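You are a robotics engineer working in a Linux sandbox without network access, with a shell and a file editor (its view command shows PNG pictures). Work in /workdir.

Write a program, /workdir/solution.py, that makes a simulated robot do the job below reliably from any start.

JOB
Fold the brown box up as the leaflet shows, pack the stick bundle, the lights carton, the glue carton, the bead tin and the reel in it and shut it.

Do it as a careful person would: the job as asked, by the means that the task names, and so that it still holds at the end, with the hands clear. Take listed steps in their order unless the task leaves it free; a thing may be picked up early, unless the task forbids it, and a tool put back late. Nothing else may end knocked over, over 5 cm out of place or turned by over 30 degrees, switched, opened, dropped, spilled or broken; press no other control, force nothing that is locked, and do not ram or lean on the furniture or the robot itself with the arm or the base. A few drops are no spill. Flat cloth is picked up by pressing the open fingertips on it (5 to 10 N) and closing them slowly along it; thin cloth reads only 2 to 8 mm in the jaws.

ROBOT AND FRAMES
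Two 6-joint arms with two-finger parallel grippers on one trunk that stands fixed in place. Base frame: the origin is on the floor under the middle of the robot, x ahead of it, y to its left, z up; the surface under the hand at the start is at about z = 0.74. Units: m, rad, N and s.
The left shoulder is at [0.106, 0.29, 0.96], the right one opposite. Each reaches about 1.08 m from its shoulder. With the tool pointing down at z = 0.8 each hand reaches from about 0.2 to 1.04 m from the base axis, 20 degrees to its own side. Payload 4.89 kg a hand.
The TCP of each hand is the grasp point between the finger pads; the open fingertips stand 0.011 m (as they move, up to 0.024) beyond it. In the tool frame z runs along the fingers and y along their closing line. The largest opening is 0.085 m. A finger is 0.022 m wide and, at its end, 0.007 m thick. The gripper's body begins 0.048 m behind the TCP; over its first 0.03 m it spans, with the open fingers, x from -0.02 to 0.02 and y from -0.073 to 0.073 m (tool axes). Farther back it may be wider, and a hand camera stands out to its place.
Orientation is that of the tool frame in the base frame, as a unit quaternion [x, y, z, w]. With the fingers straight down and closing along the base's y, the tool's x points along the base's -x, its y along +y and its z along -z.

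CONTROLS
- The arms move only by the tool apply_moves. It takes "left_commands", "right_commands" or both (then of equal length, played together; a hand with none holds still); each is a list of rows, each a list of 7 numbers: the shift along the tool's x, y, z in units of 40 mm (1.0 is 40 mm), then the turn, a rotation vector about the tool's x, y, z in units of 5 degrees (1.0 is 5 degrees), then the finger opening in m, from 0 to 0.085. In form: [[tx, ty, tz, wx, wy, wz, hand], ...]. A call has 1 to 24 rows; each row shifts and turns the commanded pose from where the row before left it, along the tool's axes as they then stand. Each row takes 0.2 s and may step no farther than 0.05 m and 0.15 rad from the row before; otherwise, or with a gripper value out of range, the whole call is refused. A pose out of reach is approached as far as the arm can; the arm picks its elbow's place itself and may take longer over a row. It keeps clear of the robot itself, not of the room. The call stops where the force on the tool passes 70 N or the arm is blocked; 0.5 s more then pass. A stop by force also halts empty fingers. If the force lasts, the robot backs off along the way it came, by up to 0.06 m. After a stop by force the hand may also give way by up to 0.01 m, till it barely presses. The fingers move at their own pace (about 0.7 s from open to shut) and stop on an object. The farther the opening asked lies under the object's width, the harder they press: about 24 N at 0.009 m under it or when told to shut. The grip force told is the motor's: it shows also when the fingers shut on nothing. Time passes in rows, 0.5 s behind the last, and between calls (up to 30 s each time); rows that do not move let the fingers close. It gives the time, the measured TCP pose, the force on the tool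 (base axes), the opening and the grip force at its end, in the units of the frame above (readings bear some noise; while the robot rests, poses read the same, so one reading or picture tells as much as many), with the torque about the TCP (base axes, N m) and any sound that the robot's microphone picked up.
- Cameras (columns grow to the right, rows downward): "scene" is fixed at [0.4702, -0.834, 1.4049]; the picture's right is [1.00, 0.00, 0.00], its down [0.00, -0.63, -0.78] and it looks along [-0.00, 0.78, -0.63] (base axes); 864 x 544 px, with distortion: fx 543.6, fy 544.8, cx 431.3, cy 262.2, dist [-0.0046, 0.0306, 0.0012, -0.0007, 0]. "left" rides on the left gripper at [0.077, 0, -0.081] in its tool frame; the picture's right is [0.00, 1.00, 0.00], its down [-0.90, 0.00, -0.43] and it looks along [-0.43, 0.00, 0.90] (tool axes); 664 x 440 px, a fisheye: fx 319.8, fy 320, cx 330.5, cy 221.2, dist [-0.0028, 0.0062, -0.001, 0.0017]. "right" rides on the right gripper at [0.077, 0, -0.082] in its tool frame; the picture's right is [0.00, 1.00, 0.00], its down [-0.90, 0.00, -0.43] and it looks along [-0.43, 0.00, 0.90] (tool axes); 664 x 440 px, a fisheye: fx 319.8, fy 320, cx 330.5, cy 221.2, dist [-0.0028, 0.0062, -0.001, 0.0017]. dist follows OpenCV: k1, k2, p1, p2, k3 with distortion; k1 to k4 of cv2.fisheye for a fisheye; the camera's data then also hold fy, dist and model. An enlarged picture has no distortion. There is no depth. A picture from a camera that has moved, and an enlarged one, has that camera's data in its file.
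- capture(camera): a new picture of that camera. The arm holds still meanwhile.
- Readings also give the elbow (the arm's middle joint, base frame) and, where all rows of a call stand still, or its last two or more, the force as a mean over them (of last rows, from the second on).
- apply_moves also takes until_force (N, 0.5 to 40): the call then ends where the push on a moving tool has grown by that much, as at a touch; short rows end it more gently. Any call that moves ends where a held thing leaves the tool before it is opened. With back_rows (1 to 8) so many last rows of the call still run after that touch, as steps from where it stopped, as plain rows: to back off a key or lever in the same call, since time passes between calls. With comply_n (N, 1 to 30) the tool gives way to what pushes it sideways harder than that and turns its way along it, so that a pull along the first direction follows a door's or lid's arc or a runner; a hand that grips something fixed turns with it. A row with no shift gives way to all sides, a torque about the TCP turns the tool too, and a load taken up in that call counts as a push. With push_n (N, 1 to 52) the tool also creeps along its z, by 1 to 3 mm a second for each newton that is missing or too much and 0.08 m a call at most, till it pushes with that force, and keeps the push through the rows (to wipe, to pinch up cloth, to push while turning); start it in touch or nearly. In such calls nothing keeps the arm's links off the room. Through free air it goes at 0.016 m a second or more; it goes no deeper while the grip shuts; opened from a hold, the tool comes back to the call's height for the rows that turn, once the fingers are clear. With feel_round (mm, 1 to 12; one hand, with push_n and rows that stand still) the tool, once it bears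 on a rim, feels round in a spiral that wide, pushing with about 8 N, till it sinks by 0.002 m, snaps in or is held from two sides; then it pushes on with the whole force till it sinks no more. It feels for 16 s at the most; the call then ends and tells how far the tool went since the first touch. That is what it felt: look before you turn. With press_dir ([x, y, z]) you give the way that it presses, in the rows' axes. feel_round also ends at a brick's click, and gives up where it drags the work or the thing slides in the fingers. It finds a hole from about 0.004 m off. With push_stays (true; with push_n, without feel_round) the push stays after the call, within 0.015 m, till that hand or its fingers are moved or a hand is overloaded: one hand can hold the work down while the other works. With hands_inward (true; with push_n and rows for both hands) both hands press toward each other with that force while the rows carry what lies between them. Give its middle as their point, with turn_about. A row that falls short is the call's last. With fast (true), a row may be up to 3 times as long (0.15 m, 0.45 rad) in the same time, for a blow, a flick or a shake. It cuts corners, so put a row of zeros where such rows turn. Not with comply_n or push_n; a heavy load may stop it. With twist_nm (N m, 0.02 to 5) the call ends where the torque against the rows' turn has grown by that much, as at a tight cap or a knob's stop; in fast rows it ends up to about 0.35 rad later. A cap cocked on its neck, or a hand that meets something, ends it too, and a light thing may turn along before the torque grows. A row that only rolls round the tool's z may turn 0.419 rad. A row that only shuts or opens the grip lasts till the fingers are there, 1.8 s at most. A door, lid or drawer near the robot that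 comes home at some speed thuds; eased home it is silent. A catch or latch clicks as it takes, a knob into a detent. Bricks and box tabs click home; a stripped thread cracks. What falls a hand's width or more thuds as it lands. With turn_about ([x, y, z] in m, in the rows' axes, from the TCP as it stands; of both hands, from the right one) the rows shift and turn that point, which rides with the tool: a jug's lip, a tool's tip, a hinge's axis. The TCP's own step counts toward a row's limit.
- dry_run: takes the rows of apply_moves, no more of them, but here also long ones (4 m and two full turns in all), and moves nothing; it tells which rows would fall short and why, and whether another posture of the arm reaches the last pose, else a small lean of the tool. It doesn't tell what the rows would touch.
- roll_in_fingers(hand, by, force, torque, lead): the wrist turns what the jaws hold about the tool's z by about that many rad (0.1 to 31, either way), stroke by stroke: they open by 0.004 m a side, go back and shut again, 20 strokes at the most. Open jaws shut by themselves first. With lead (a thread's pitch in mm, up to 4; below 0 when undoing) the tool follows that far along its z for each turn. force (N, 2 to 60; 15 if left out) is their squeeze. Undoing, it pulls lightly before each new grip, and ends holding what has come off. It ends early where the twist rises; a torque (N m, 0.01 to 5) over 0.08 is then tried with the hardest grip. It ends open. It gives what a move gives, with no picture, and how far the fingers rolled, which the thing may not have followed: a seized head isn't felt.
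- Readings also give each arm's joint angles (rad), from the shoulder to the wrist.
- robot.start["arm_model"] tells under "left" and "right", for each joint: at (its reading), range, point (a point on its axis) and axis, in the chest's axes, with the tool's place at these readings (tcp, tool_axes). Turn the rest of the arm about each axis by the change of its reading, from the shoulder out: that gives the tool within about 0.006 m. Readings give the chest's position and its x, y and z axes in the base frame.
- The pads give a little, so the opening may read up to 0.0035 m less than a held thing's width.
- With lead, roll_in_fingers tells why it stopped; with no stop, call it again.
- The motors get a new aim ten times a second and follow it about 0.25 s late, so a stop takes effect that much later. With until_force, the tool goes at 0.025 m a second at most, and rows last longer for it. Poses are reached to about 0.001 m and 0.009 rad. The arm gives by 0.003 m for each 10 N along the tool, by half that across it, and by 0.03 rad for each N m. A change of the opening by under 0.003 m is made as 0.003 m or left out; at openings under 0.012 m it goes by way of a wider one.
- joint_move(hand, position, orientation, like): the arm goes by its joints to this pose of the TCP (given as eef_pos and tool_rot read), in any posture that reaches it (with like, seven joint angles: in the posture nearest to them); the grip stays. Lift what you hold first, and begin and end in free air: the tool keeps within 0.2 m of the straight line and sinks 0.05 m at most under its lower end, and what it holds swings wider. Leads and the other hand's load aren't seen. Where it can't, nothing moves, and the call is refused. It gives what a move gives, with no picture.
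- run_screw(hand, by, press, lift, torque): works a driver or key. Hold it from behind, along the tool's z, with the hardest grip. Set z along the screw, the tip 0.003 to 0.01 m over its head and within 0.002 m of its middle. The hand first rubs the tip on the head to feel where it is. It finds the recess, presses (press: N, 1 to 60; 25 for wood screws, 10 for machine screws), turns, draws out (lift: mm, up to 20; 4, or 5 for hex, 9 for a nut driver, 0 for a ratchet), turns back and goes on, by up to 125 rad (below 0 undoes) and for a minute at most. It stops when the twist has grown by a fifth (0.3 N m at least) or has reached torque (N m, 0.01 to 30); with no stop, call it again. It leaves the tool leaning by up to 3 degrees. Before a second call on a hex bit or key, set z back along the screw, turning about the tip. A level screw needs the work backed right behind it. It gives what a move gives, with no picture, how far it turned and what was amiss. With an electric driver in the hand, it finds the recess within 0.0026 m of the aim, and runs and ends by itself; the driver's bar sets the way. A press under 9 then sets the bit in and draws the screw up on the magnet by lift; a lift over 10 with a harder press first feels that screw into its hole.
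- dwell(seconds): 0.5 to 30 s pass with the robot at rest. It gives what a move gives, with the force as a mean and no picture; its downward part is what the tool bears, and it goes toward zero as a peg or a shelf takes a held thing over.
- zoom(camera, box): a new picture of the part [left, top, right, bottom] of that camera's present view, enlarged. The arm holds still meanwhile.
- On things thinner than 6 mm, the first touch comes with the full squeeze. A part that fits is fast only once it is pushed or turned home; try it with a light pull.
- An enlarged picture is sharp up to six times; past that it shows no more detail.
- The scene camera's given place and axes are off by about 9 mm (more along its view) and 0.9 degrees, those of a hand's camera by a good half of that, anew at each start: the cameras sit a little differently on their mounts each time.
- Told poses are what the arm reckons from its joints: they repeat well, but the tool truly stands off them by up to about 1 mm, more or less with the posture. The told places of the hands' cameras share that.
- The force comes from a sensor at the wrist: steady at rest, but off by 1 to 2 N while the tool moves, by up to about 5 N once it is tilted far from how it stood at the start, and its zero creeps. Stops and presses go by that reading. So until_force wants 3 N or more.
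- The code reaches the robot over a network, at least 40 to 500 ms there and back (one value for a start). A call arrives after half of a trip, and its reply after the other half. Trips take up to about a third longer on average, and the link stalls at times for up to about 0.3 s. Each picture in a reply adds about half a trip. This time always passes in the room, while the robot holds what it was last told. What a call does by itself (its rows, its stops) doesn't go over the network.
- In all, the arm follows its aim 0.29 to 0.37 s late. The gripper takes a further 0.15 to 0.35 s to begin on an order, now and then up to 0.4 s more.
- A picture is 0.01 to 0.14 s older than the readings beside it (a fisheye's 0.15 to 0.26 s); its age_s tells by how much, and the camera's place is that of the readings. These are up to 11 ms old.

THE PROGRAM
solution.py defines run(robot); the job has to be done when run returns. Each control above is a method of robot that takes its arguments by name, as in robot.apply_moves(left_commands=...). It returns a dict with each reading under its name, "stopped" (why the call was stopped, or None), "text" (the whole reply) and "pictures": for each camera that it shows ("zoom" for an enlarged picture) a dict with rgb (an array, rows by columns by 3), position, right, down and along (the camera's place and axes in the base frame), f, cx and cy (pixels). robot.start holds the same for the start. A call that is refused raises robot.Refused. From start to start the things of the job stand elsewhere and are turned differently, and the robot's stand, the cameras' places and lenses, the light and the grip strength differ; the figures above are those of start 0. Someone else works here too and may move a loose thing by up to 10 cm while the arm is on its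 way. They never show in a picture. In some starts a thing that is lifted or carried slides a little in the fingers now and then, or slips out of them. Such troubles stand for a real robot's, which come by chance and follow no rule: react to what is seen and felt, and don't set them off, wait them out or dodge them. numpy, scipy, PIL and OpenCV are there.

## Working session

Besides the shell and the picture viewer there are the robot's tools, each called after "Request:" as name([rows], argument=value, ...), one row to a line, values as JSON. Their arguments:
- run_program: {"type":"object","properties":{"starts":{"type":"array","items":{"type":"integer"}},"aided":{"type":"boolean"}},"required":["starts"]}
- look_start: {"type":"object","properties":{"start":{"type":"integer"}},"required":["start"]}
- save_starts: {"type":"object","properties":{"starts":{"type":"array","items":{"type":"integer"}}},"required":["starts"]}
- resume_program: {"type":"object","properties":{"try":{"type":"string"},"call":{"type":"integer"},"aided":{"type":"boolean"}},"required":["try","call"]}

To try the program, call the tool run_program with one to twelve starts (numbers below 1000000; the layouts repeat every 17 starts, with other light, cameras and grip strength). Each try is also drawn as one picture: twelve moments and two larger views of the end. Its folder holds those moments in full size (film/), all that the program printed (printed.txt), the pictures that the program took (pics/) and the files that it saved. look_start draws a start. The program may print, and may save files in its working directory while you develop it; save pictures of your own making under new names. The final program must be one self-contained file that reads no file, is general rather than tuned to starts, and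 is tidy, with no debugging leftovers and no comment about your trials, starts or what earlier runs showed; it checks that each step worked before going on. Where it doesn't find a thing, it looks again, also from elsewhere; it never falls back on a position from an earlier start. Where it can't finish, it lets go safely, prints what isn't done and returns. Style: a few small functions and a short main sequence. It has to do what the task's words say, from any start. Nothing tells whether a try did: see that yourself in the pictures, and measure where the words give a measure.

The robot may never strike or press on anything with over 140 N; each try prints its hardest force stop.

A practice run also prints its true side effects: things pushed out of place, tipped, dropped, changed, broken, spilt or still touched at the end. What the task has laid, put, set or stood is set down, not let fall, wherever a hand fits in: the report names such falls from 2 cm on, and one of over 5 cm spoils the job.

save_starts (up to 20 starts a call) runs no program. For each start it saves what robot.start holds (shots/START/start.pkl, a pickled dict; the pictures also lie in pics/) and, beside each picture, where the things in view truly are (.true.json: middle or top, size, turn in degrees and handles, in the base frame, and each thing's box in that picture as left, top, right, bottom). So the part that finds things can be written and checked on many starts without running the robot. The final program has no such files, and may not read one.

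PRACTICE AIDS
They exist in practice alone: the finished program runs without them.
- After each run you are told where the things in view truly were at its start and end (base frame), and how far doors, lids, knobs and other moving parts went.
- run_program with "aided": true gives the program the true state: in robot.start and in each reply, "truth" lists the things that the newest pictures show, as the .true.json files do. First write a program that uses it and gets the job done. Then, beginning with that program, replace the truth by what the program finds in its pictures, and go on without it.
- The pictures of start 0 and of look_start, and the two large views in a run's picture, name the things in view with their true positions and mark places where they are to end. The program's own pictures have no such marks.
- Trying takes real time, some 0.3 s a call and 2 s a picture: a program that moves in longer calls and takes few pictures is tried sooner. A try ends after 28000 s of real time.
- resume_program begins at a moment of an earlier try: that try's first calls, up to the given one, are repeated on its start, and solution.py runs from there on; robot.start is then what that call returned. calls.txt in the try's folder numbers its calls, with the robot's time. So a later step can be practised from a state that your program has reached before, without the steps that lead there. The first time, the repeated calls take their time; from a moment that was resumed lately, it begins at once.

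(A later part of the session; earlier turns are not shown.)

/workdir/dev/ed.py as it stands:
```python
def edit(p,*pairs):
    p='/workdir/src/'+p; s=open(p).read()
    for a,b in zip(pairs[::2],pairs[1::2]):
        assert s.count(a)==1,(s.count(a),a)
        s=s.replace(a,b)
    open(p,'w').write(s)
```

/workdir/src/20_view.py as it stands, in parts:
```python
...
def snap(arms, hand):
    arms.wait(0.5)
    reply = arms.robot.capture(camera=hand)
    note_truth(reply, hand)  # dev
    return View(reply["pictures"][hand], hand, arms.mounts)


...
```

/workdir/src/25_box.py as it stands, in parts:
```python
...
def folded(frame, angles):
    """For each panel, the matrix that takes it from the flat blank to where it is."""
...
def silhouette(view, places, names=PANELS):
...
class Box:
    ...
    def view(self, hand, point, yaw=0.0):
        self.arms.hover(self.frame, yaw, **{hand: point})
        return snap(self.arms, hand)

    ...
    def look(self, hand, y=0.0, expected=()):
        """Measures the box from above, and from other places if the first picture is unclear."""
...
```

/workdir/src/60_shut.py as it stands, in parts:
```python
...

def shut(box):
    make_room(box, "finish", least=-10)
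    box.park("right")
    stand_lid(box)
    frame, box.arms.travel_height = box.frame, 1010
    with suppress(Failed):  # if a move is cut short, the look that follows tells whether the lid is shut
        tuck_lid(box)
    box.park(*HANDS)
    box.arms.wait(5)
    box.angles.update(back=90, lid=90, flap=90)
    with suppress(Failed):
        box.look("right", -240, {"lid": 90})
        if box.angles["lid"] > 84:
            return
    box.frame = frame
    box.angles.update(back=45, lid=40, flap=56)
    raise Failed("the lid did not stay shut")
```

```bash
cd /workdir && cat src/25_box.py && cat dev/x10.py && cat dev/final.sh dev/build.sh
```

```text
# ---------------------------------------------------------------- the box
# Its frame lies under the middle of the base; y points to the front wall, and the lid lies toward -y.

CARD = 3.0
SIDE_X, WALL_Y, EAR_Y, WING_X = 81.3, 86.7, 83.2, 75.7
LID_Y, FLAP_Y = -137.8, -300.8


def blank():
    """Each panel's parent, crease (a point on it and the way across it) and outline in the flat blank."""
    panels = {
        "base": (None, (0, -WALL_Y), (0, 1), rectangle(-SIDE_X, SIDE_X, -WALL_Y, WALL_Y)),
        "front": ("base", (0, WALL_Y), (0, 1), rectangle(-83, 83, WALL_Y, 137.6)),
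        "rim": ("front", (0, 137.6), (0, 1), rectangle(-79, 79, 137.6, 144.4)),
        "inner": ("rim", (0, 144.4), (0, 1), [(79, 144.4), (76.3, 194), (-76.3, 194), (-79, 144.4)]),
        "back": (None, (0, -WALL_Y), (0, -1), rectangle(-83, 83, LID_Y, -WALL_Y)),
        "lid": ("back", (0, LID_Y), (0, -1), rectangle(-77.5, 77.5, FLAP_Y, LID_Y)),
        "flap": ("lid", (0, FLAP_Y), (0, -1), [(72, FLAP_Y), (-72, FLAP_Y), (-60, -343), (60, -343)])}
    wall = np.array(rectangle(SIDE_X, 132.8, -84.7, 84.7))
    ear = np.array([(84.5, EAR_Y), (131, EAR_Y), (130.7, 123.5), (121, 143), (84.5, 143)])
    wing = np.array([(WING_X, -143.3), (96, -154), (109, -170), (119.4, -192), (119.2, -277.8), (WING_X, -295)])
    for side in (-1, 1):
        panels["tab", side] = "inner", (0, 194), (0, 1), rectangle(side * 30, side * 62, 193, 196.8)
        panels["side", side] = "base", (side * SIDE_X, 0), (side, 0), wall * (side, 1)
        panels["wing", side] = "lid", (side * WING_X, 0), (side, 0), wing * (side, 1)
        for end in (-1, 1):
            panels["ear", side, end] = ("side", side), (0, end * EAR_Y), (0, end), ear * (side, end)
    return panels


PANELS = blank()
BORDERS = {name: border(panel[3], 6) for name, panel in PANELS.items()}


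def folded(frame, angles):
    """For each panel, the matrix that takes it from the flat blank to where it is."""
    places = {None: frame}
    for name, (parent, point, across, _) in PANELS.items():
        crease, axis = np.array([*point, CARD / 2]), np.array([across[1], -across[0], 0])
        turn = Rotation.from_rotvec(axis * angles.get(name, 0), degrees=True).as_matrix()
        places[name] = places[parent] @ pose(crease - turn @ crease, turn)
    return places


def silhouette(view, places, names=PANELS):
    mask = np.zeros(view.lit.shape, np.uint8)
    for name in names:
        for height in (0, CARD):
            pixels = view.project(carry(places[name], BORDERS[name][0] + (0, 0, height)))
            cv2.fillPoly(mask, [np.rint(16 * pixels).astype(np.int32)], 1, shift=4)
    return cv2.morphologyEx(mask, cv2.MORPH_CLOSE, np.ones((3, 3)))


def find_edges(view, places, reach):
    """Pairs points of the box's outline with card-to-table edges up to `reach` pixels off."""
    mask, steps = silhouette(view, places), np.arange(-reach - 3, reach + 3.1, 0.5)
    parts, pixels, ways = [], [], []
    for name, (points, normals) in BORDERS.items():
        low, high, ahead = (view.project(carry(places[name], points + shift))
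                            for shift in (0, (0, 0, CARD), np.cross(normals, (0, 0, 1))))
        across = unit(ahead - low) @ [[0, 1], [-1, 0]]
        for way in (across, -across):
            upper = ((high - low) * way).sum(1) > 0
            start = np.where(upper[:, None], high, low)
            line = start[:, None] + steps[:, None] * way[:, None]
            outer = ~view.sample(mask, line[:, (steps > 1.6) & (steps < 6)]).any(1)
            warmth, lit = view.sample(view.warmth, line), view.sample(view.lit, line) > 0.5
            drop = warmth[:, 4:-8] - warmth[:, 8:-4]
            valid = lit[:, :-12] & lit[:, 12:] & (warmth[:, :-12] > 0.36) & (abs(warmth[:, 12:] - 0.16) < 0.22)
            peak = (drop * valid - 0.005 * abs(steps[6:-6])).argmax(1)[:, None]
            slope = np.maximum(-np.diff(np.take_along_axis(warmth, peak + np.arange(2, 11), 1)), 1e-6) ** 2
            offset = steps[peak + 6] + slope @ np.arange(-1.75, 2, 0.5)[:, None] / slope.sum(1, keepdims=True)
            good = outer & (np.take_along_axis(drop * valid, peak, 1)[:, 0] > 0.18)
            parts.append((name, (points + np.outer(upper, (0, 0, CARD)))[good]))
            pixels.append((start + offset * way)[good])
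            ways.append(way[good])
    return parts, np.concatenate(pixels), np.concatenate(ways)


def fit(views, frame, angles, loose=(), calibrate=False):
    """Adjusts the box's place, its loose creases and, if asked, the cameras' mounts to the edges that are seen.

    Returns the frame, the angles and the fewest outline points that lie on an edge in any of the views."""
    spread = np.r_[50, 50, 20, [4] * len(loose), [4, 4, 4, 0.4, 0.4, 0.4] * 2 * calibrate]

    def state(x):
        if calibrate:
            views[0].mounts[:] = x[-12:].reshape(2, 6)
        return frame @ pose((*x[:2], 0), rot("z", x[2])), {**angles, **{n: angles[n] + d for n, d in zip(loose, x[3:])}}

    def misses(x):
        places = folded(*state(x))
        outlines = [np.concatenate([carry(places[name], points) for name, points in parts]) for parts, _, _ in edges]
        return [((view.project(outline) - pixels) * ways).sum(1)
                for view, outline, (_, pixels, ways) in zip(views, outlines, edges)]
    x = np.zeros(len(spread))
    for reach in (14, 6, 3):
        edges = [find_edges(view, folded(*state(x)), reach) for view in views]
        x = least_squares(lambda x: np.concatenate(misses(x) + [x / spread]), x, loss="cauchy", f_scale=reach / 4,
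                          x_scale=np.minimum(spread, 3), max_nfev=12).x
    return (*state(x), min(int((abs(miss) < 1.3).sum()) for miss in misses(x)))


def align(view, frame, angles):
    """The box's place to a few millimetres, also if it has been moved some way."""
    shape = (view.plan(silhouette(view, folded(frame, angles)), frame, 520, 4) > 0.5).astype(np.uint8)
    bands = [np.argwhere(band)[::7, ::-1] * 4 - 520
             for band in (shape - cv2.erode(shape, np.ones((7, 7))), cv2.dilate(shape, np.ones((7, 7))) - shape)]
    points, weights = level(np.concatenate(bands)), np.repeat([1, -1], [len(band) for band in bands])
    return search({view: view.tan}, points, weights, frame, 140, 4, range(-30, 31, 2))[0]


def crease_angle(view, frame, angles, name):
    """The angle of a crease at which the box covers most card and least table; the expected one where all are alike."""
    def cover(angle):
        return view.tan[silhouette(view, folded(frame, {**angles, name: angle})) > 0].sum() - abs(angle - angles[name])
    return max(range(0, 111, 5), key=cover)


class Box:
    """Where the box is and how its panels stand, as the hand cameras last saw it."""

    def __init__(self, arms, place):
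        self.arms, self.place = arms, place
        self.frame, self.angles = place["box"], dict.fromkeys(PANELS, 0.0)

    def view(self, hand, point, yaw=0.0):
        self.arms.hover(self.frame, yaw, **{hand: point})
        return snap(self.arms, hand)

    def measure(self, view, expected=()):
        """Measures the box anew, and the creases named with their expected angles; tells how far it had moved."""
        angles = {**self.angles, **dict(expected)}
        loose = {*expected, *(n for n in (("side", 1), ("side", -1), "base", "back", "lid") if 5 < angles[n] != 90)}
        frame, _, agreeing = fit([view], align(view, self.frame, angles), angles, loose)
        for name in expected:
            angles[name] = crease_angle(view, frame, angles, name)
        frame, angles, agreeing = fit([view], frame, angles, loose)
        note_look(self, frame, angles, agreeing)  # dev
        if agreeing < 45:
            return None
        before, self.frame, self.angles = self.frame, frame, angles
        return apart(before, frame, 2)

    def look(self, hand, y=0.0, expected=()):
        """Measures the box from above, and from other places if the first picture is unclear."""
        low = self.arms.travel_height - TABLE_Z + 40
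        for point in ((-10, y, low), (-50, y, low + 70), (30, y, low + 110)):
            moved = self.measure(self.view(hand, point), expected)
            if moved is not None:
                return moved
        raise Failed("the box could not be made out")

    def park(self, *hands):
        for hand in hands:
            self.arms.rise(hand)
        self.arms.hover(self.frame, **{h: (-20, 300 * SIDES[h], 250) for h in hands})

    def calibrate(self):
        """Finds how the cameras sit on their mounts, from pictures of the blank from far apart and turned about."""
        views = []
        for hand, side in SIDES.items():
            x, y, _ = from_base(hand, self.frame[:3, 3])
            facing = np.degrees(np.arctan2(y, x)) - heading(self.frame) + 12 * side
            views += [self.view(hand, (0, y * side - 40, z), yaw)
                      for y, z, yaw in ((210, 230, 0), (60, 260, facing + 100), (60, 260, facing - 100), (-40, 180, 0))]
            self.park(hand)
        self.arms.mounts[:] = 0
        self.frame, _, agreeing = fit(views, align(views[-1], self.frame, self.angles), self.angles, calibrate=True)
        note_look(self, self.frame, self.angles, agreeing); log("mount", self.arms.mounts.ravel())  # dev
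        if agreeing < 60:
            raise Failed("the pictures of the blank do not agree")
# shut with attempts that are broken off
BREAKS=['69','pressed']
def trace(A,B,tag,*a):
    if BREAKS and tag==BREAKS[0]: BREAKS.pop(0); log('BREAK',tag); raise Failed('harness')
def run(robot):
    robot=Counting(robot); arms,box,_=restore(robot,STATE)
    try: persist(box,'shutting',shut)
    except Failed as e: log('END',e); arms.let_go()
#!/bin/bash
# final build: strips the '# dev' lines
cd /workdir; cat src/[0-8]*.py | grep -v '# dev$' > solution.py; python3 -m py_compile solution.py && python3 -m pyflakes solution.py 2>/dev/null
wc -l solution.py; awk 'length>120' solution.py | wc -l
#!/bin/bash
# usage: build.sh [STAGES] [main] [run look#]   (dev build: drops '# final' lines; a main overrides run)
cd /workdir; (cat src/[0-8]*.py | grep -v '# final$'; cat dev/devlib.py; echo "STAGES='$1'"
[ -n "$3" ] && python3 dev/state.py $3 $4
[ -n "$2" ] && cat $2) > solution.py; python3 -m py_compile solution.py
```

```bash
cd /workdir && cat > /tmp/e.py <<'EOF'
exec(open('/workdir/dev/ed.py').read())
edit('25_box.py',
'''def crease_angle(view, frame, angles, name):
    """The angle of a crease at which the box covers most card and least table; the expected one where all are alike."""
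    def cover(angle):
        return view.tan[silhouette(view, folded(frame, {**angles, name: angle})) > 0].sum() - abs(angle - angles[name])
    return max(range(0, 111, 5), key=cover)
''',
'''def coverage(view, frame, angles):
    """How much more card than table the box covers in the picture if its panels stand like this."""
    return view.tan[silhouette(view, folded(frame, angles)) > 0].sum()


def crease_angle(view, frame, angles, name):
    """The angle of a crease that suits the picture best; the expected one where all are alike."""
    return max(range(0, 111, 5), key=lambda a: coverage(view, frame, {**angles, name: a}) - abs(a - angles[name]))
''')
edit('60_shut.py',
'''def shut(box):
''',
'''def is_shut(box):
    """Seen from behind, a shut box has to suit the picture better than any whose lid has sprung open."""
    box.angles.update(back=90, lid=90, flap=90)
    box.look("right", -240, {"lid": 90})
    cover = partial(coverage, snap(box.arms, "right"), box.frame)
    sprung = [{**box.angles, "back": b, "lid": a, "flap": 56} for b in range(40, 91, 10) for a in range(0, 81, 10)]
    return box.angles["lid"] > 84 and cover(box.angles) > max(map(cover, sprung))


def shut(box):
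''',
'''    box.angles.update(back=90, lid=90, flap=90)
    with suppress(Failed):
        box.look("right", -240, {"lid": 90})
        if box.angles["lid"] > 84:
            return
''',
'''    with suppress(Failed):
        if is_shut(box):
            return
''')
EOF
cat dev/ed.py; python3 /tmp/e.py; sed -n '/^def is_shut/,$p' src/60_shut.py; dev/build.sh "" dev/x10.py 069_start213 99
```

```text
def edit(p,*pairs):
    p='/workdir/src/'+p; s=open(p).read()
    for a,b in zip(pairs[::2],pairs[1::2]):
        assert s.count(a)==1,(s.count(a),a)
        s=s.replace(a,b)
    open(p,'w').write(s)
def is_shut(box):
    """Seen from behind, a shut box has to suit the picture better than any whose lid has sprung open."""
    box.angles.update(back=90, lid=90, flap=90)
    box.look("right", -240, {"lid": 90})
    cover = partial(coverage, snap(box.arms, "right"), box.frame)
    sprung = [{**box.angles, "back": b, "lid": a, "flap": 56} for b in range(40, 91, 10) for a in range(0, 81, 10)]
    return box.angles["lid"] > 84 and cover(box.angles) > max(map(cover, sprung))


def shut(box):
    make_room(box, "finish", least=-10)
    box.park("right")
    stand_lid(box)
    frame, box.arms.travel_height = box.frame, 1010
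    with suppress(Failed):  # if a move is cut short, the look that follows tells whether the lid is shut
        tuck_lid(box)
    box.park(*HANDS)
    box.arms.wait(5)
    with suppress(Failed):
        if is_shut(box):
            return
    box.frame = frame
    box.angles.update(back=45, lid=40, flap=56)
    raise Failed("the lid did not stay shut")
```

Request:
resume_program(try="069_start213", call=566, aided=true)

```text
start 213: the program ran to its end; ended at 1718 s after 62 calls; force stops 0; side effects: kit sticks was dropped, not set down; stick bundle was let fall 7 cm into its place; picture: runs/074_start213/film.png
truly, at the start (base frame, m): brown box middle [0.539, -0.273, 0.741], turned 158.0 degrees; stick bundle middle [0.581, 0.115, 0.754], turned -150.0 degrees; brown box inside top [0.538, -0.274, 0.743], turned 158.0 degrees; lights carton middle [0.546, 0.178, 0.754], turned -150.0 degrees; glue carton middle [0.513, 0.235, 0.753], turned -150.0 degrees; bead tin middle [0.516, 0.314, 0.753], turned -150.0 degrees; reel middle [0.443, 0.272, 0.754], turned -150.0 degrees; brown box inner wall middle [0.601, -0.115, 0.741], turned to -0.0 degrees (shut 90.0, open 0.0); brown box wall top middle [0.591, -0.141, 0.741], turned to -0.0 degrees (shut 90.0, open 0.0); brown box front wall middle [0.58, -0.168, 0.741], turned to -0.0 degrees (shut 90.0, open 0.0); brown box right front ear middle [0.481, -0.129, 0.741], turned to -0.0 degrees (shut 90.0, open 0.0); brown box left front ear middle [0.68, -0.207, 0.741], turned to -0.0 degrees (shut 90.0, open 0.0); brown box right side middle [0.439, -0.233, 0.741], turned to -0.0 degrees (shut 90.0, open 0.0); green picking tray middle [0.532, 0.202, 0.745], turned -150.0 degrees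; brown box leaflet middle [0.845, -0.184, 0.873], turned -86.0 degrees; brown box left side middle [0.638, -0.312, 0.741], turned to -0.0 degrees (shut 90.0, open 0.0)
truly, at the end (base frame, m): brown box middle [0.578, -0.238, 0.741], turned 159.0 degrees; stick bundle middle [0.555, -0.293, 0.753], turned 158.0 degrees; brown box inside top [0.577, -0.24, 0.743], turned 159.0 degrees; lights carton middle [0.537, -0.211, 0.753], turned -111.0 degrees; glue carton middle [0.602, -0.228, 0.752], turned 159.0 degrees; bead tin middle [0.593, -0.26, 0.752], turned 99.0 degrees; reel middle [0.617, -0.194, 0.753], turned 98.0 degrees; brown box wall top middle [0.608, -0.16, 0.792], turned to 92.6 degrees (shut 90.0, open 0.0); brown box front wall middle [0.61, -0.157, 0.767], turned to 89.5 degrees (shut 90.0, open 0.0); brown box right front ear middle [0.56, -0.141, 0.767], turned to 89.6 degrees (shut 90.0, open 0.0); brown box inner wall middle [0.607, -0.164, 0.767], turned to 86.6 degrees (shut 90.0, open 0.0); brown box lid flap middle [0.605, -0.168, 0.767], turned to 85.7 degrees (shut 90.0, open 0.0); green picking tray middle [0.532, 0.202, 0.745], turned -150.0 degrees; brown box back wall middle [0.546, -0.32, 0.767], turned to 87.6 degrees (shut 90.0, open 0.0); brown box leaflet middle [0.845, -0.184, 0.873], turned -86.0 degrees; brown box right back ear middle [0.498, -0.297, 0.767], turned to 89.4 degrees (shut 90.0, open 0.0)
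truly, parts that move: brown box inner wall turns from 90 (shut) to 0 (open) degrees: -0 at the start, -0 to 86.6 on the way, 86.6 at the end; brown box wall top turns from 90 (shut) to 0 (open) degrees: -0 at the start, -0 to 92.8 on the way, 92.6 at the end; brown box front wall turns from 90 (shut) to 0 (open) degrees: -0 at the start, -0 to 90.1 on the way, 89.5 at the end; brown box right front ear turns from 90 (shut) to 0 (open) degrees: -0 at the start, -0 to 90 on the way, 89.6 at the end; brown box left front ear turns from 90 (shut) to 0 (open) degrees: -0 at the start, -0 to -0 on the way, -0 at the end; brown box right side turns from 90 (shut) to 0 (open) degrees: -0 at the start, -0 to 89.5 on the way, 89.5 at the end; brown box left side turns from 90 (shut) to 0 (open) degrees: -0 at the start, -0 to 89.5 on the way, 89.5 at the end; brown box lid flap turns from 90 (shut) to 0 (open) degrees: 56.2 at the start, 56 to 96.8 on the way, 85.7 at the end
```

```bash
cd /workdir && grep -n -E "==|FAILED|BREAK|END|look#" runs/074_start213/log.txt | cut -c1-220; tail -5 runs/074_start213/printed.txt | cut -c1-400
```

```text
1:== shutting 1543.4 call 0
2:  look#1l n=238 576,-241,-21.4 err -0.4,-0.3,0.0 inner:90/86
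4:  look#2r n=279 576,-240,-21.5 err -0.3,1.1,-0.0 inner:90/86
5:BREAK 69
6:  look#3r n=137 577,-241,-21.3 err 0.7,0.4,0.5 flap:90/56 lid:90/37 inner:90/86
7:FAILED the lid did not stay shut
8:== shutting 1612.5 call 24
9:  look#5r n=277 577,-241,-21.8 err 0.3,-0.1,-0.1 inner:90/86
10:  look#6l n=258 576,-241,-21.4 err -0.6,-0.3,0.1 inner:90/86
12:  look#7r n=254 576,-240,-21.3 err -0.0,0.5,0.4 inner:90/86
13:BREAK pressed
14:  look#8r n=169 579,-237,-21.6 err 0.1,1.0,-0.3 inner:90/87 flap:90/86 e--:85/89
```

View /workdir/runs/074_start213/film.png

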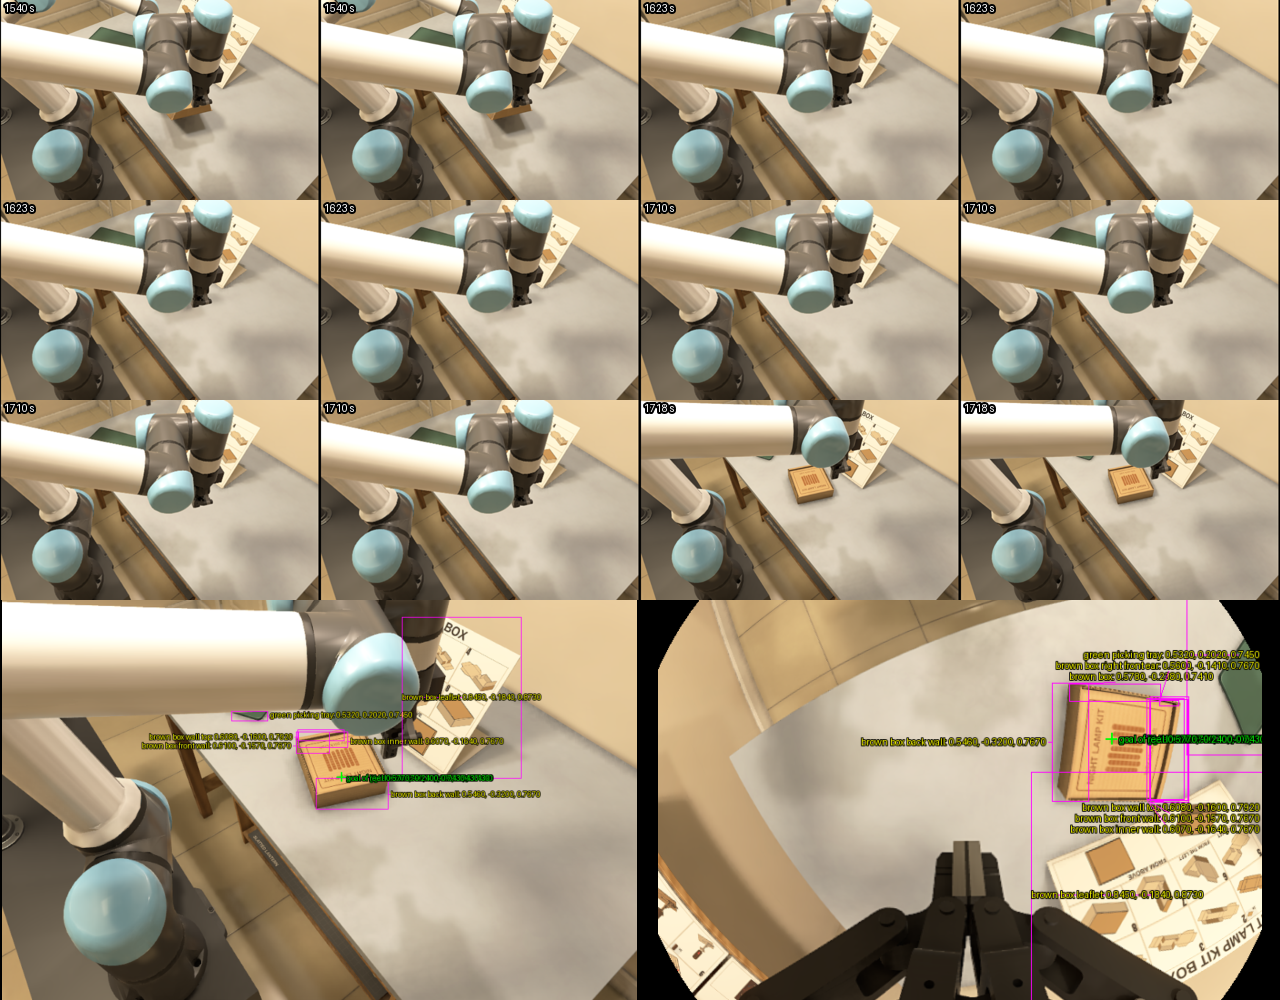

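```bash
cd /workdir && dev/final.sh && sed -n 1,420p solution.py
```

```text
1300 solution.py
0
from contextlib import suppress
from functools import partial

import cv2
import numpy as np
from scipy.optimize import least_squares, minimize
from scipy.spatial.transform import Rotation

HANDS = ("left", "right")
SIDES = {"left": 1, "right": -1}
DOWN = np.diag([-1.0, 1.0, -1.0])
TABLE_Z = 740.0


class Failed(Exception):
    """A step that could not be done."""


class OutOfReach(Failed):
    """A move that an arm could not follow."""


# ---------------------------------------------------------------- poses (mm, degrees)

def sin(degrees):
    return np.sin(np.radians(degrees))


def cos(degrees):
    return np.cos(np.radians(degrees))


def rot(axis, degrees):
    return Rotation.from_euler(axis, degrees, degrees=True).as_matrix()


def pose(position=(0, 0, 0), rotation=np.eye(3)):
    matrix = np.eye(4)
    matrix[:3, :3], matrix[:3, 3] = rotation, position
    return matrix


def carry(frame, points):
    return np.asarray(points, float) @ frame[:3, :3].T + frame[:3, 3]


def tip_length(opening):
    """How far the fingertips stand beyond the TCP."""
    return np.sqrt(57.15 ** 2 - (opening / 2 - 5.6) ** 2) - 32.65


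def tips(frame, point, rotation, opening, at=(0, 0, 0)):
    """Waypoint that puts `at` (tool axes, from midway between the fingertips) on a point of a frame."""
    tcp = np.asarray(point, float) - rotation @ (np.asarray(at, float) + [0, 0, tip_length(opening)])
    return frame @ pose(tcp, rotation), opening


def shifted(waypoint, by):
    return pose(by) @ waypoint[0], waypoint[1]


def unit(vector):
    return vector / np.linalg.norm(vector, axis=-1, keepdims=True)


def leaned(about_x=0.0, about_y=0.0, yaw=0.0):
    return rot("x", about_x) @ rot("y", about_y) @ rot("z", yaw) @ DOWN


def from_base(hand, point):
    return (point - (60, 420 * SIDES[hand], 0)) * (1, 1, 0)


def within_reach(hand, frame, point, yaw=0.0, opening=0.0):
    """Waypoint with the fingers down, leaning only as far as the arm needs to reach it with ease."""
    away = frame[:3, :3].T @ from_base(hand, carry(frame, point))
    distance = np.linalg.norm(away)
    lean = np.clip((distance - np.clip(distance, 330, 760)) / 266, -0.36, 0.36)
    turn = Rotation.from_rotvec(np.cross(unit(away), (0, 0, 1)) * lean).as_matrix()
    return tips(frame, point, turn @ leaned(yaw=yaw), opening)


def posture(hand, matrix):
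    """For TCP poses: the wrist's distance from the arm's base axis, the arm's stretch and its last joint's angle."""
    side = SIDES[hand]
    wrist = matrix[..., :3, 3] - 242 * matrix[..., :3, 2] - (60, 420 * side, 960)
    radius = np.hypot(wrist[..., 0], wrist[..., 1])
    heading = np.arctan2(wrist[..., 1], wrist[..., 0]) + side * np.arcsin(np.minimum(134 / radius, 1))
    across = np.stack([-np.sin(heading), np.cos(heading), 0 * heading], -1)
    axis = unit(np.cross(across, matrix[..., :3, 2]))
    stretch = np.linalg.norm(wrist + 134 * side * across + 100 * axis, axis=-1)
    twist = np.arctan2((axis * matrix[..., :3, 1]).sum(-1), (axis * matrix[..., :3, 0]).sum(-1))
    return radius, stretch, np.degrees(twist)


def eased(hand, waypoint):
    """The waypoint, shifted level if the arm would be stretched out or come too near the other one."""
    other, point = HANDS[hand == "left"], waypoint[0][:3, 3]
    far, near = posture(hand, waypoint[0])[1] - 795, 335 - posture(other, waypoint[0])[0]
    return shifted(waypoint, max(near, 0) * unit(from_base(other, point)) - max(far, 0) * unit(from_base(hand, point)))


def climb(hand, waypoint, height):
    return [eased(hand, shifted(waypoint, (0, 0, part * max(0.0, height - waypoint[0][2, 3])))) for part in (0.5, 1)]


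# ---------------------------------------------------------------- the arms

class Arms:
    """Turns lists of waypoints (TCP pose, opening) into rows and keeps the commanded poses."""

    def __init__(self, robot):
        self.robot = robot
        self.reading = robot.start
        self.aim = {h: (self.tcp(h), min(85.0, self.opening(h))) for h in HANDS}
        self.mounts = np.zeros((2, 6))
        self.travel_height = 890.0
        self.reserve = 0.0
        self.carrying = self.clicked = False

    def tcp(self, hand):
        rotation = Rotation.from_quat(self.reading[hand + "_tool_rot"]).as_matrix()
        return pose(1000 * np.array(self.reading[hand + "_eef_pos"]), rotation)

    def opening(self, hand):
        return 1000 * self.reading[hand + "_width"]

    def force(self, hand):
        return np.array(self.reading[hand + "_force"])

    def wait(self, seconds):
        self.reading = self.robot.dwell(seconds=seconds)

    def go(self, step=40.0, touch=None, **paths):
        """Move through the waypoints, `step` mm a row. With `touch` (N), tell whether a touch ended it."""
        rows = self._spread({h: p if isinstance(p, list) else [p] for h, p in paths.items()}, step)
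        options = {"until_force": touch} if touch else {}
        while rows:
            commands = {h + "_commands": self._commands(h, [r[h] for r in rows[:24]]) for h in rows[0]}
            self.reading = self.robot.apply_moves(**commands, **options)
            why = self.reading["stopped"]
            self.aim.update(rows[:24][-1])
            self.clicked |= "click" in self.reading["text"]
            if "out of reach" in self.reading["text"]:
                self.aim = {h: (self.tcp(h), self.aim[h][1]) for h in HANDS}
                raise OutOfReach("a pose was out of the arm's reach")
            if not why:
                rows = rows[24:]
                continue
            idle = dict(self.aim)
            self.aim = {h: (self.tcp(h), self.aim[h][1]) for h in HANDS}
            if touch and "as much as was asked" in why:
                return True
            if "left the tool" not in why or self.carrying:
                raise Failed("a move was stopped: " + why)
            rows = [{**idle, **r} for r in rows[int(why.split("row ")[1].split()[0]) - 1:]]
        return False

    def _spread(self, paths, step):
        rows, now = [], {h: self.aim[h] for h in paths}
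        for k in range(max(map(len, paths.values()))):
            goal = {h: p[min(k, len(p) - 1)] for h, p in paths.items()}
            shift = {h: goal[h][0][:3, 3] - now[h][0][:3, 3] for h in paths}
            turn = {h: Rotation.from_matrix(now[h][0][:3, :3].T @ goal[h][0][:3, :3]) for h in paths}
            count = 1 + int(max(max(np.linalg.norm(shift[h]) / step, turn[h].magnitude() / 0.14) for h in paths))
            for part in np.arange(1, count + 1) / count:
                rows.append({h: (pose(now[h][0][:3, 3] + part * shift[h],
                                      now[h][0][:3, :3] @ (turn[h] ** part).as_matrix()),
                                 now[h][1] + part * (goal[h][1] - now[h][1])) for h in paths})
            now = goal
        return rows

    def _commands(self, hand, waypoints):
        commands, before = [], self.aim[hand][0]
        for matrix, opening in waypoints:
            change, before = np.linalg.inv(before) @ matrix, matrix
            turn = Rotation.from_matrix(change[:3, :3]).as_rotvec(degrees=True)
            commands.append([*map(float, change[:3, 3] / 40), *map(float, turn / 5),
                             float(np.clip(opening, 0, 85)) / 1000])
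        return commands

    def over(self, hand, waypoint, height):
        """Path that rises to a height, crosses over and comes down on a waypoint."""
        up, down = climb(hand, self.aim[hand], height), climb(hand, waypoint, height)[::-1]
        (start, opening), (goal, _) = up[-1], down[0]
        half = Rotation.from_matrix(start[:3, :3].T @ goal[:3, :3]) ** 0.5
        middle = pose((start[:3, 3] + goal[:3, 3]) / 2, start[:3, :3] @ half.as_matrix())
        if abs(posture(hand, middle)[2] - (posture(hand, start)[2] + posture(hand, goal)[2]) / 2) > 90:
            middle = middle @ pose(rotation=rot("z", 180))
        return [*up, eased(hand, (middle, opening)), *down, waypoint]

    def glide(self, **paths):
        """Moves through free air and comes to rest; the pose then measured counts as the commanded one."""
        self.go(**{h: path + path[-1:] * 2 for h, path in paths.items()})
        self.aim.update({h: (self.tcp(h), self.aim[h][1]) for h in paths})

    def travel(self, **waypoints):
        self.glide(**{h: self.over(h, w, self.travel_height) for h, w in waypoints.items()})

    def hover(self, frame, yaw=0.0, **points):
        """Takes hands, fingers down, as near to points of a frame as the arms can get."""
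        with suppress(OutOfReach):
            self.travel(**{h: eased(h, within_reach(h, frame, point, yaw)) for h, point in points.items()})

    def rise(self, hand):
        self.go(step=20, **{hand: climb(hand, self.aim[hand], self.travel_height)})

    def let_go(self):
        """Sets down what is carried, opens fingers that grip and lifts the hands clear."""
        if self.carrying:
            self.carrying = False
            self.go(touch=4, left=shifted(self.aim["left"], (0, 0, TABLE_Z + 26 - self.aim["left"][0][2, 3])))
        for hand in HANDS:
            if self.opening(hand) > self.aim[hand][1] + 2:
                self.go(**{hand: [(self.aim[hand][0], self.opening(hand) + 12)] * 3})
        for hand in HANDS:
            self.rise(hand)


# ---------------------------------------------------------------- pictures

def on_table(x, y, angle):
    return pose((x, y, TABLE_Z), rot("z", angle))


def heading(frame):
    return np.degrees(np.arctan2(frame[1, 0], frame[0, 0]))


def apart(one, other, per_degree):
    change = np.linalg.inv(one) @ other
    return np.linalg.norm(change[:3, 3]) + per_degree * abs(heading(change))


class View:
    """A hand camera's picture and its colour classes."""

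    def __init__(self, picture, hand, mounts):
        self.lens, self.row, self.mounts = picture, HANDS.index(hand), mounts
        axes = Rotation.from_matrix(np.transpose([picture[k] for k in ("right", "down", "along")]))
        self.told = pose(1000 * np.array(picture["position"]), axes.as_matrix())
        self.rgb = picture["rgb"].astype(np.float32)
        self.lit = self.rgb.max(2) > 90
        red, green, blue = np.moveaxis(np.log(self.rgb + 5), 2, 0)
        cast = np.median(np.append((red - blue)[self.lit & (red - blue < 0.36)], 0.15)) - 0.15
        self.warmth, self.greenness = red - blue - 0.6 * cast, green - red + 0.27 * cast
        self.tan = self.lit * np.clip((self.warmth - 0.36) / 0.15, -1, 1)
        verdure = np.minimum(self.greenness + 0.45 * self.warmth - 0.065, 0.36 - self.warmth)
        self.green = (self.rgb.max(2) > 40) * np.clip(verdure / 0.05, -1, 1)

    def paleness(self):
        """How much paler each pixel is than what lies within a hand's width round it, from -1 to 1."""
        blue = cv2.GaussianBlur(np.log(self.rgb[..., 2] + 5), None, 1.2)
        width = min(int(110 * self.lens["f"] / (self.told[2, 3] - TABLE_Z)) | 1, 255)
        return np.clip((blue - cv2.medianBlur(np.uint8(40 * blue + 0.5), width) / 40 - 0.06) / 0.06, -1, 1)

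    def camera(self):
        mount = self.mounts[self.row]
        return self.told @ pose(mount[:3], Rotation.from_rotvec(mount[3:], degrees=True).as_matrix())

    def project(self, points):
        local, lens = carry(np.linalg.inv(self.camera()), points), self.lens
        radius = np.hypot(local[..., 0], local[..., 1]) + 1e-9
        angle = np.arctan2(radius, local[..., 2])
        scale = angle * np.polyval([*lens["dist"][::-1], 1], np.minimum(angle, 1.5) ** 2) / radius
        return local[..., :2] * scale[..., None] * (lens["f"], lens["fy"]) + (lens["cx"], lens["cy"])

    def sample(self, layer, pixels):
        return cv2.remap(layer.astype(np.float32), pixels.astype(np.float32), None, cv2.INTER_LINEAR)

    def hull(self, points):
        """How much of each pixel the convex hull of some points covers."""
        corners = cv2.convexHull(np.rint(16 * self.project(points)).astype(np.int32))
        return cv2.fillConvexPoly(np.zeros(self.lit.shape, np.uint8), corners, 255, cv2.LINE_AA, 4) / np.float32(255)

    def plan(self, layer, frame, half, cell, height=0.0):
        """A layer as seen from straight above, on a level square round a frame; rows run along its y."""
        steps = np.arange(-(half // cell), half // cell + 1) * cell
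        x, y = np.meshgrid(steps, steps)
        return self.sample(layer, self.project(carry(frame, np.dstack([x, y, np.full(x.shape, height)]))))


def snap(arms, hand):
    arms.wait(0.5)
    reply = arms.robot.capture(camera=hand)
    return View(reply["pictures"][hand], hand, arms.mounts)


def search(layers, points, weights, centre, span, cell, angles):
    """Where near a frame a template of weighted points best fits a layer of each view, and how well (up to 1)."""
    points = np.asarray(points, float)
    rim, size = int(np.hypot(*points.T[:2]).max() // cell) + 1, 2 * (span // cell) + 1
    plans, best = {}, (-1, centre)
    for z in set(points[:, 2]):
        stack = np.array([view.plan(layer, centre, span + rim * cell, cell, z) for view, layer in layers.items()])
        plans[z] = stack.sum(0) / np.maximum((stack != 0).sum(0), 1)
    for angle in angles:
        corners = np.rint((points @ rot("z", angle).T)[:, :2] / cell).astype(int) + rim
        score = sum(w * plans[z][j:j + size, i:i + size] for (i, j), z, w in zip(corners, points[:, 2], weights))
        j, i = np.array(np.unravel_index(score.argmax(), score.shape)) - size // 2
        if score.max() / len(points) > best[0]:
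            best = score.max() / len(points), centre @ pose((i * cell, j * cell, 0), rot("z", angle))
    return best[1], best[0]


def level(points):
    return np.pad(points, ((0, 0), (0, 1)))


def border(corners, spacing):
    """Points along a polygon's edges, and the outward normals there."""
    corners = np.asarray(corners, float)
    edges = np.roll(corners, -1, 0) - corners
    sense = np.sign(cv2.contourArea(corners.astype(np.float32), True))
    points, normals = [], []
    for corner, edge in zip(corners, edges):
        count = int(np.ceil(np.linalg.norm(edge) / spacing))
        points += [(*(corner + edge * (k + 0.5) / count), 0) for k in range(count)]
        normals += [sense * unit(np.array([edge[1], -edge[0], 0]))] * count
    return np.array(points), np.array(normals)


def straddling(points, normals, width):
    """Template of points just inside an outline (weight 1) and just outside it (weight -1)."""
    return np.r_[points - width * normals, points + width * normals], np.repeat([1, -1], len(points))


def rectangle(left, right, low, high):
    return [(left, low), (right, low), (right, high), (left, high)]


# ---------------------------------------------------------------- the box
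# Its frame lies under the middle of the base; y points to the front wall, and the lid lies toward -y.

CARD = 3.0
SIDE_X, WALL_Y, EAR_Y, WING_X = 81.3, 86.7, 83.2, 75.7
LID_Y, FLAP_Y = -137.8, -300.8


def blank():
    """Each panel's parent, crease (a point on it and the way across it) and outline in the flat blank."""
    panels = {
        "base": (None, (0, -WALL_Y), (0, 1), rectangle(-SIDE_X, SIDE_X, -WALL_Y, WALL_Y)),
        "front": ("base", (0, WALL_Y), (0, 1), rectangle(-83, 83, WALL_Y, 137.6)),
        "rim": ("front", (0, 137.6), (0, 1), rectangle(-79, 79, 137.6, 144.4)),
        "inner": ("rim", (0, 144.4), (0, 1), [(79, 144.4), (76.3, 194), (-76.3, 194), (-79, 144.4)]),
        "back": (None, (0, -WALL_Y), (0, -1), rectangle(-83, 83, LID_Y, -WALL_Y)),
        "lid": ("back", (0, LID_Y), (0, -1), rectangle(-77.5, 77.5, FLAP_Y, LID_Y)),
        "flap": ("lid", (0, FLAP_Y), (0, -1), [(72, FLAP_Y), (-72, FLAP_Y), (-60, -343), (60, -343)])}
    wall = np.array(rectangle(SIDE_X, 132.8, -84.7, 84.7))
    ear = np.array([(84.5, EAR_Y), (131, EAR_Y), (130.7, 123.5), (121, 143), (84.5, 143)])
    wing = np.array([(WING_X, -143.3), (96, -154), (109, -170), (119.4, -192), (119.2, -277.8), (WING_X, -295)])
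    for side in (-1, 1):
        panels["tab", side] = "inner", (0, 194), (0, 1), rectangle(side * 30, side * 62, 193, 196.8)
        panels["side", side] = "base", (side * SIDE_X, 0), (side, 0), wall * (side, 1)
        panels["wing", side] = "lid", (side * WING_X, 0), (side, 0), wing * (side, 1)
        for end in (-1, 1):
            panels["ear", side, end] = ("side", side), (0, end * EAR_Y), (0, end), ear * (side, end)
    return panels


PANELS = blank()
BORDERS = {name: border(panel[3], 6) for name, panel in PANELS.items()}


def folded(frame, angles):
    """For each panel, the matrix that takes it from the flat blank to where it is."""
    places = {None: frame}
    for name, (parent, point, across, _) in PANELS.items():
        crease, axis = np.array([*point, CARD / 2]), np.array([across[1], -across[0], 0])
        turn = Rotation.from_rotvec(axis * angles.get(name, 0), degrees=True).as_matrix()
        places[name] = places[parent] @ pose(crease - turn @ crease, turn)
    return places


def silhouette(view, places, names=PANELS):
    mask = np.zeros(view.lit.shape, np.uint8)
    for name in names:
        for height in (0, CARD):
            pixels = view.project(carry(places[name], BORDERS[name][0] + (0, 0, height)))
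            cv2.fillPoly(mask, [np.rint(16 * pixels).astype(np.int32)], 1, shift=4)
    return cv2.morphologyEx(mask, cv2.MORPH_CLOSE, np.ones((3, 3)))


def find_edges(view, places, reach):
    """Pairs points of the box's outline with card-to-table edges up to `reach` pixels off."""
    mask, steps = silhouette(view, places), np.arange(-reach - 3, reach + 3.1, 0.5)
    parts, pixels, ways = [], [], []
    for name, (points, normals) in BORDERS.items():
        low, high, ahead = (view.project(carry(places[name], points + shift))
                            for shift in (0, (0, 0, CARD), np.cross(normals, (0, 0, 1))))
        across = unit(ahead - low) @ [[0, 1], [-1, 0]]
        for way in (across, -across):
            upper = ((high - low) * way).sum(1) > 0
            start = np.where(upper[:, None], high, low)
            line = start[:, None] + steps[:, None] * way[:, None]
            outer = ~view.sample(mask, line[:, (steps > 1.6) & (steps < 6)]).any(1)
            warmth, lit = view.sample(view.warmth, line), view.sample(view.lit, line) > 0.5
            drop = warmth[:, 4:-8] - warmth[:, 8:-4]
            valid = lit[:, :-12] & lit[:, 12:] & (warmth[:, :-12] > 0.36) & (abs(warmth[:, 12:] - 0.16) < 0.22)
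            peak = (drop * valid - 0.005 * abs(steps[6:-6])).argmax(1)[:, None]
            slope = np.maximum(-np.diff(np.take_along_axis(warmth, peak + np.arange(2, 11), 1)), 1e-6) ** 2
            offset = steps[peak + 6] + slope @ np.arange(-1.75, 2, 0.5)[:, None] / slope.sum(1, keepdims=True)
            good = outer & (np.take_along_axis(drop * valid, peak, 1)[:, 0] > 0.18)
            parts.append((name, (points + np.outer(upper, (0, 0, CARD)))[good]))
            pixels.append((start + offset * way)[good])
            ways.append(way[good])
    return parts, np.concatenate(pixels), np.concatenate(ways)


def fit(views, frame, angles, loose=(), calibrate=False):
    """Adjusts the box's place, its loose creases and, if asked, the cameras' mounts to the edges that are seen.

    Returns the frame, the angles and the fewest outline points that lie on an edge in any of the views."""
    spread = np.r_[50, 50, 20, [4] * len(loose), [4, 4, 4, 0.4, 0.4, 0.4] * 2 * calibrate]

    def state(x):
        if calibrate:
            views[0].mounts[:] = x[-12:].reshape(2, 6)
        return frame @ pose((*x[:2], 0), rot("z", x[2])), {**angles, **{n: angles[n] + d for n, d in zip(loose, x[3:])}}
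```

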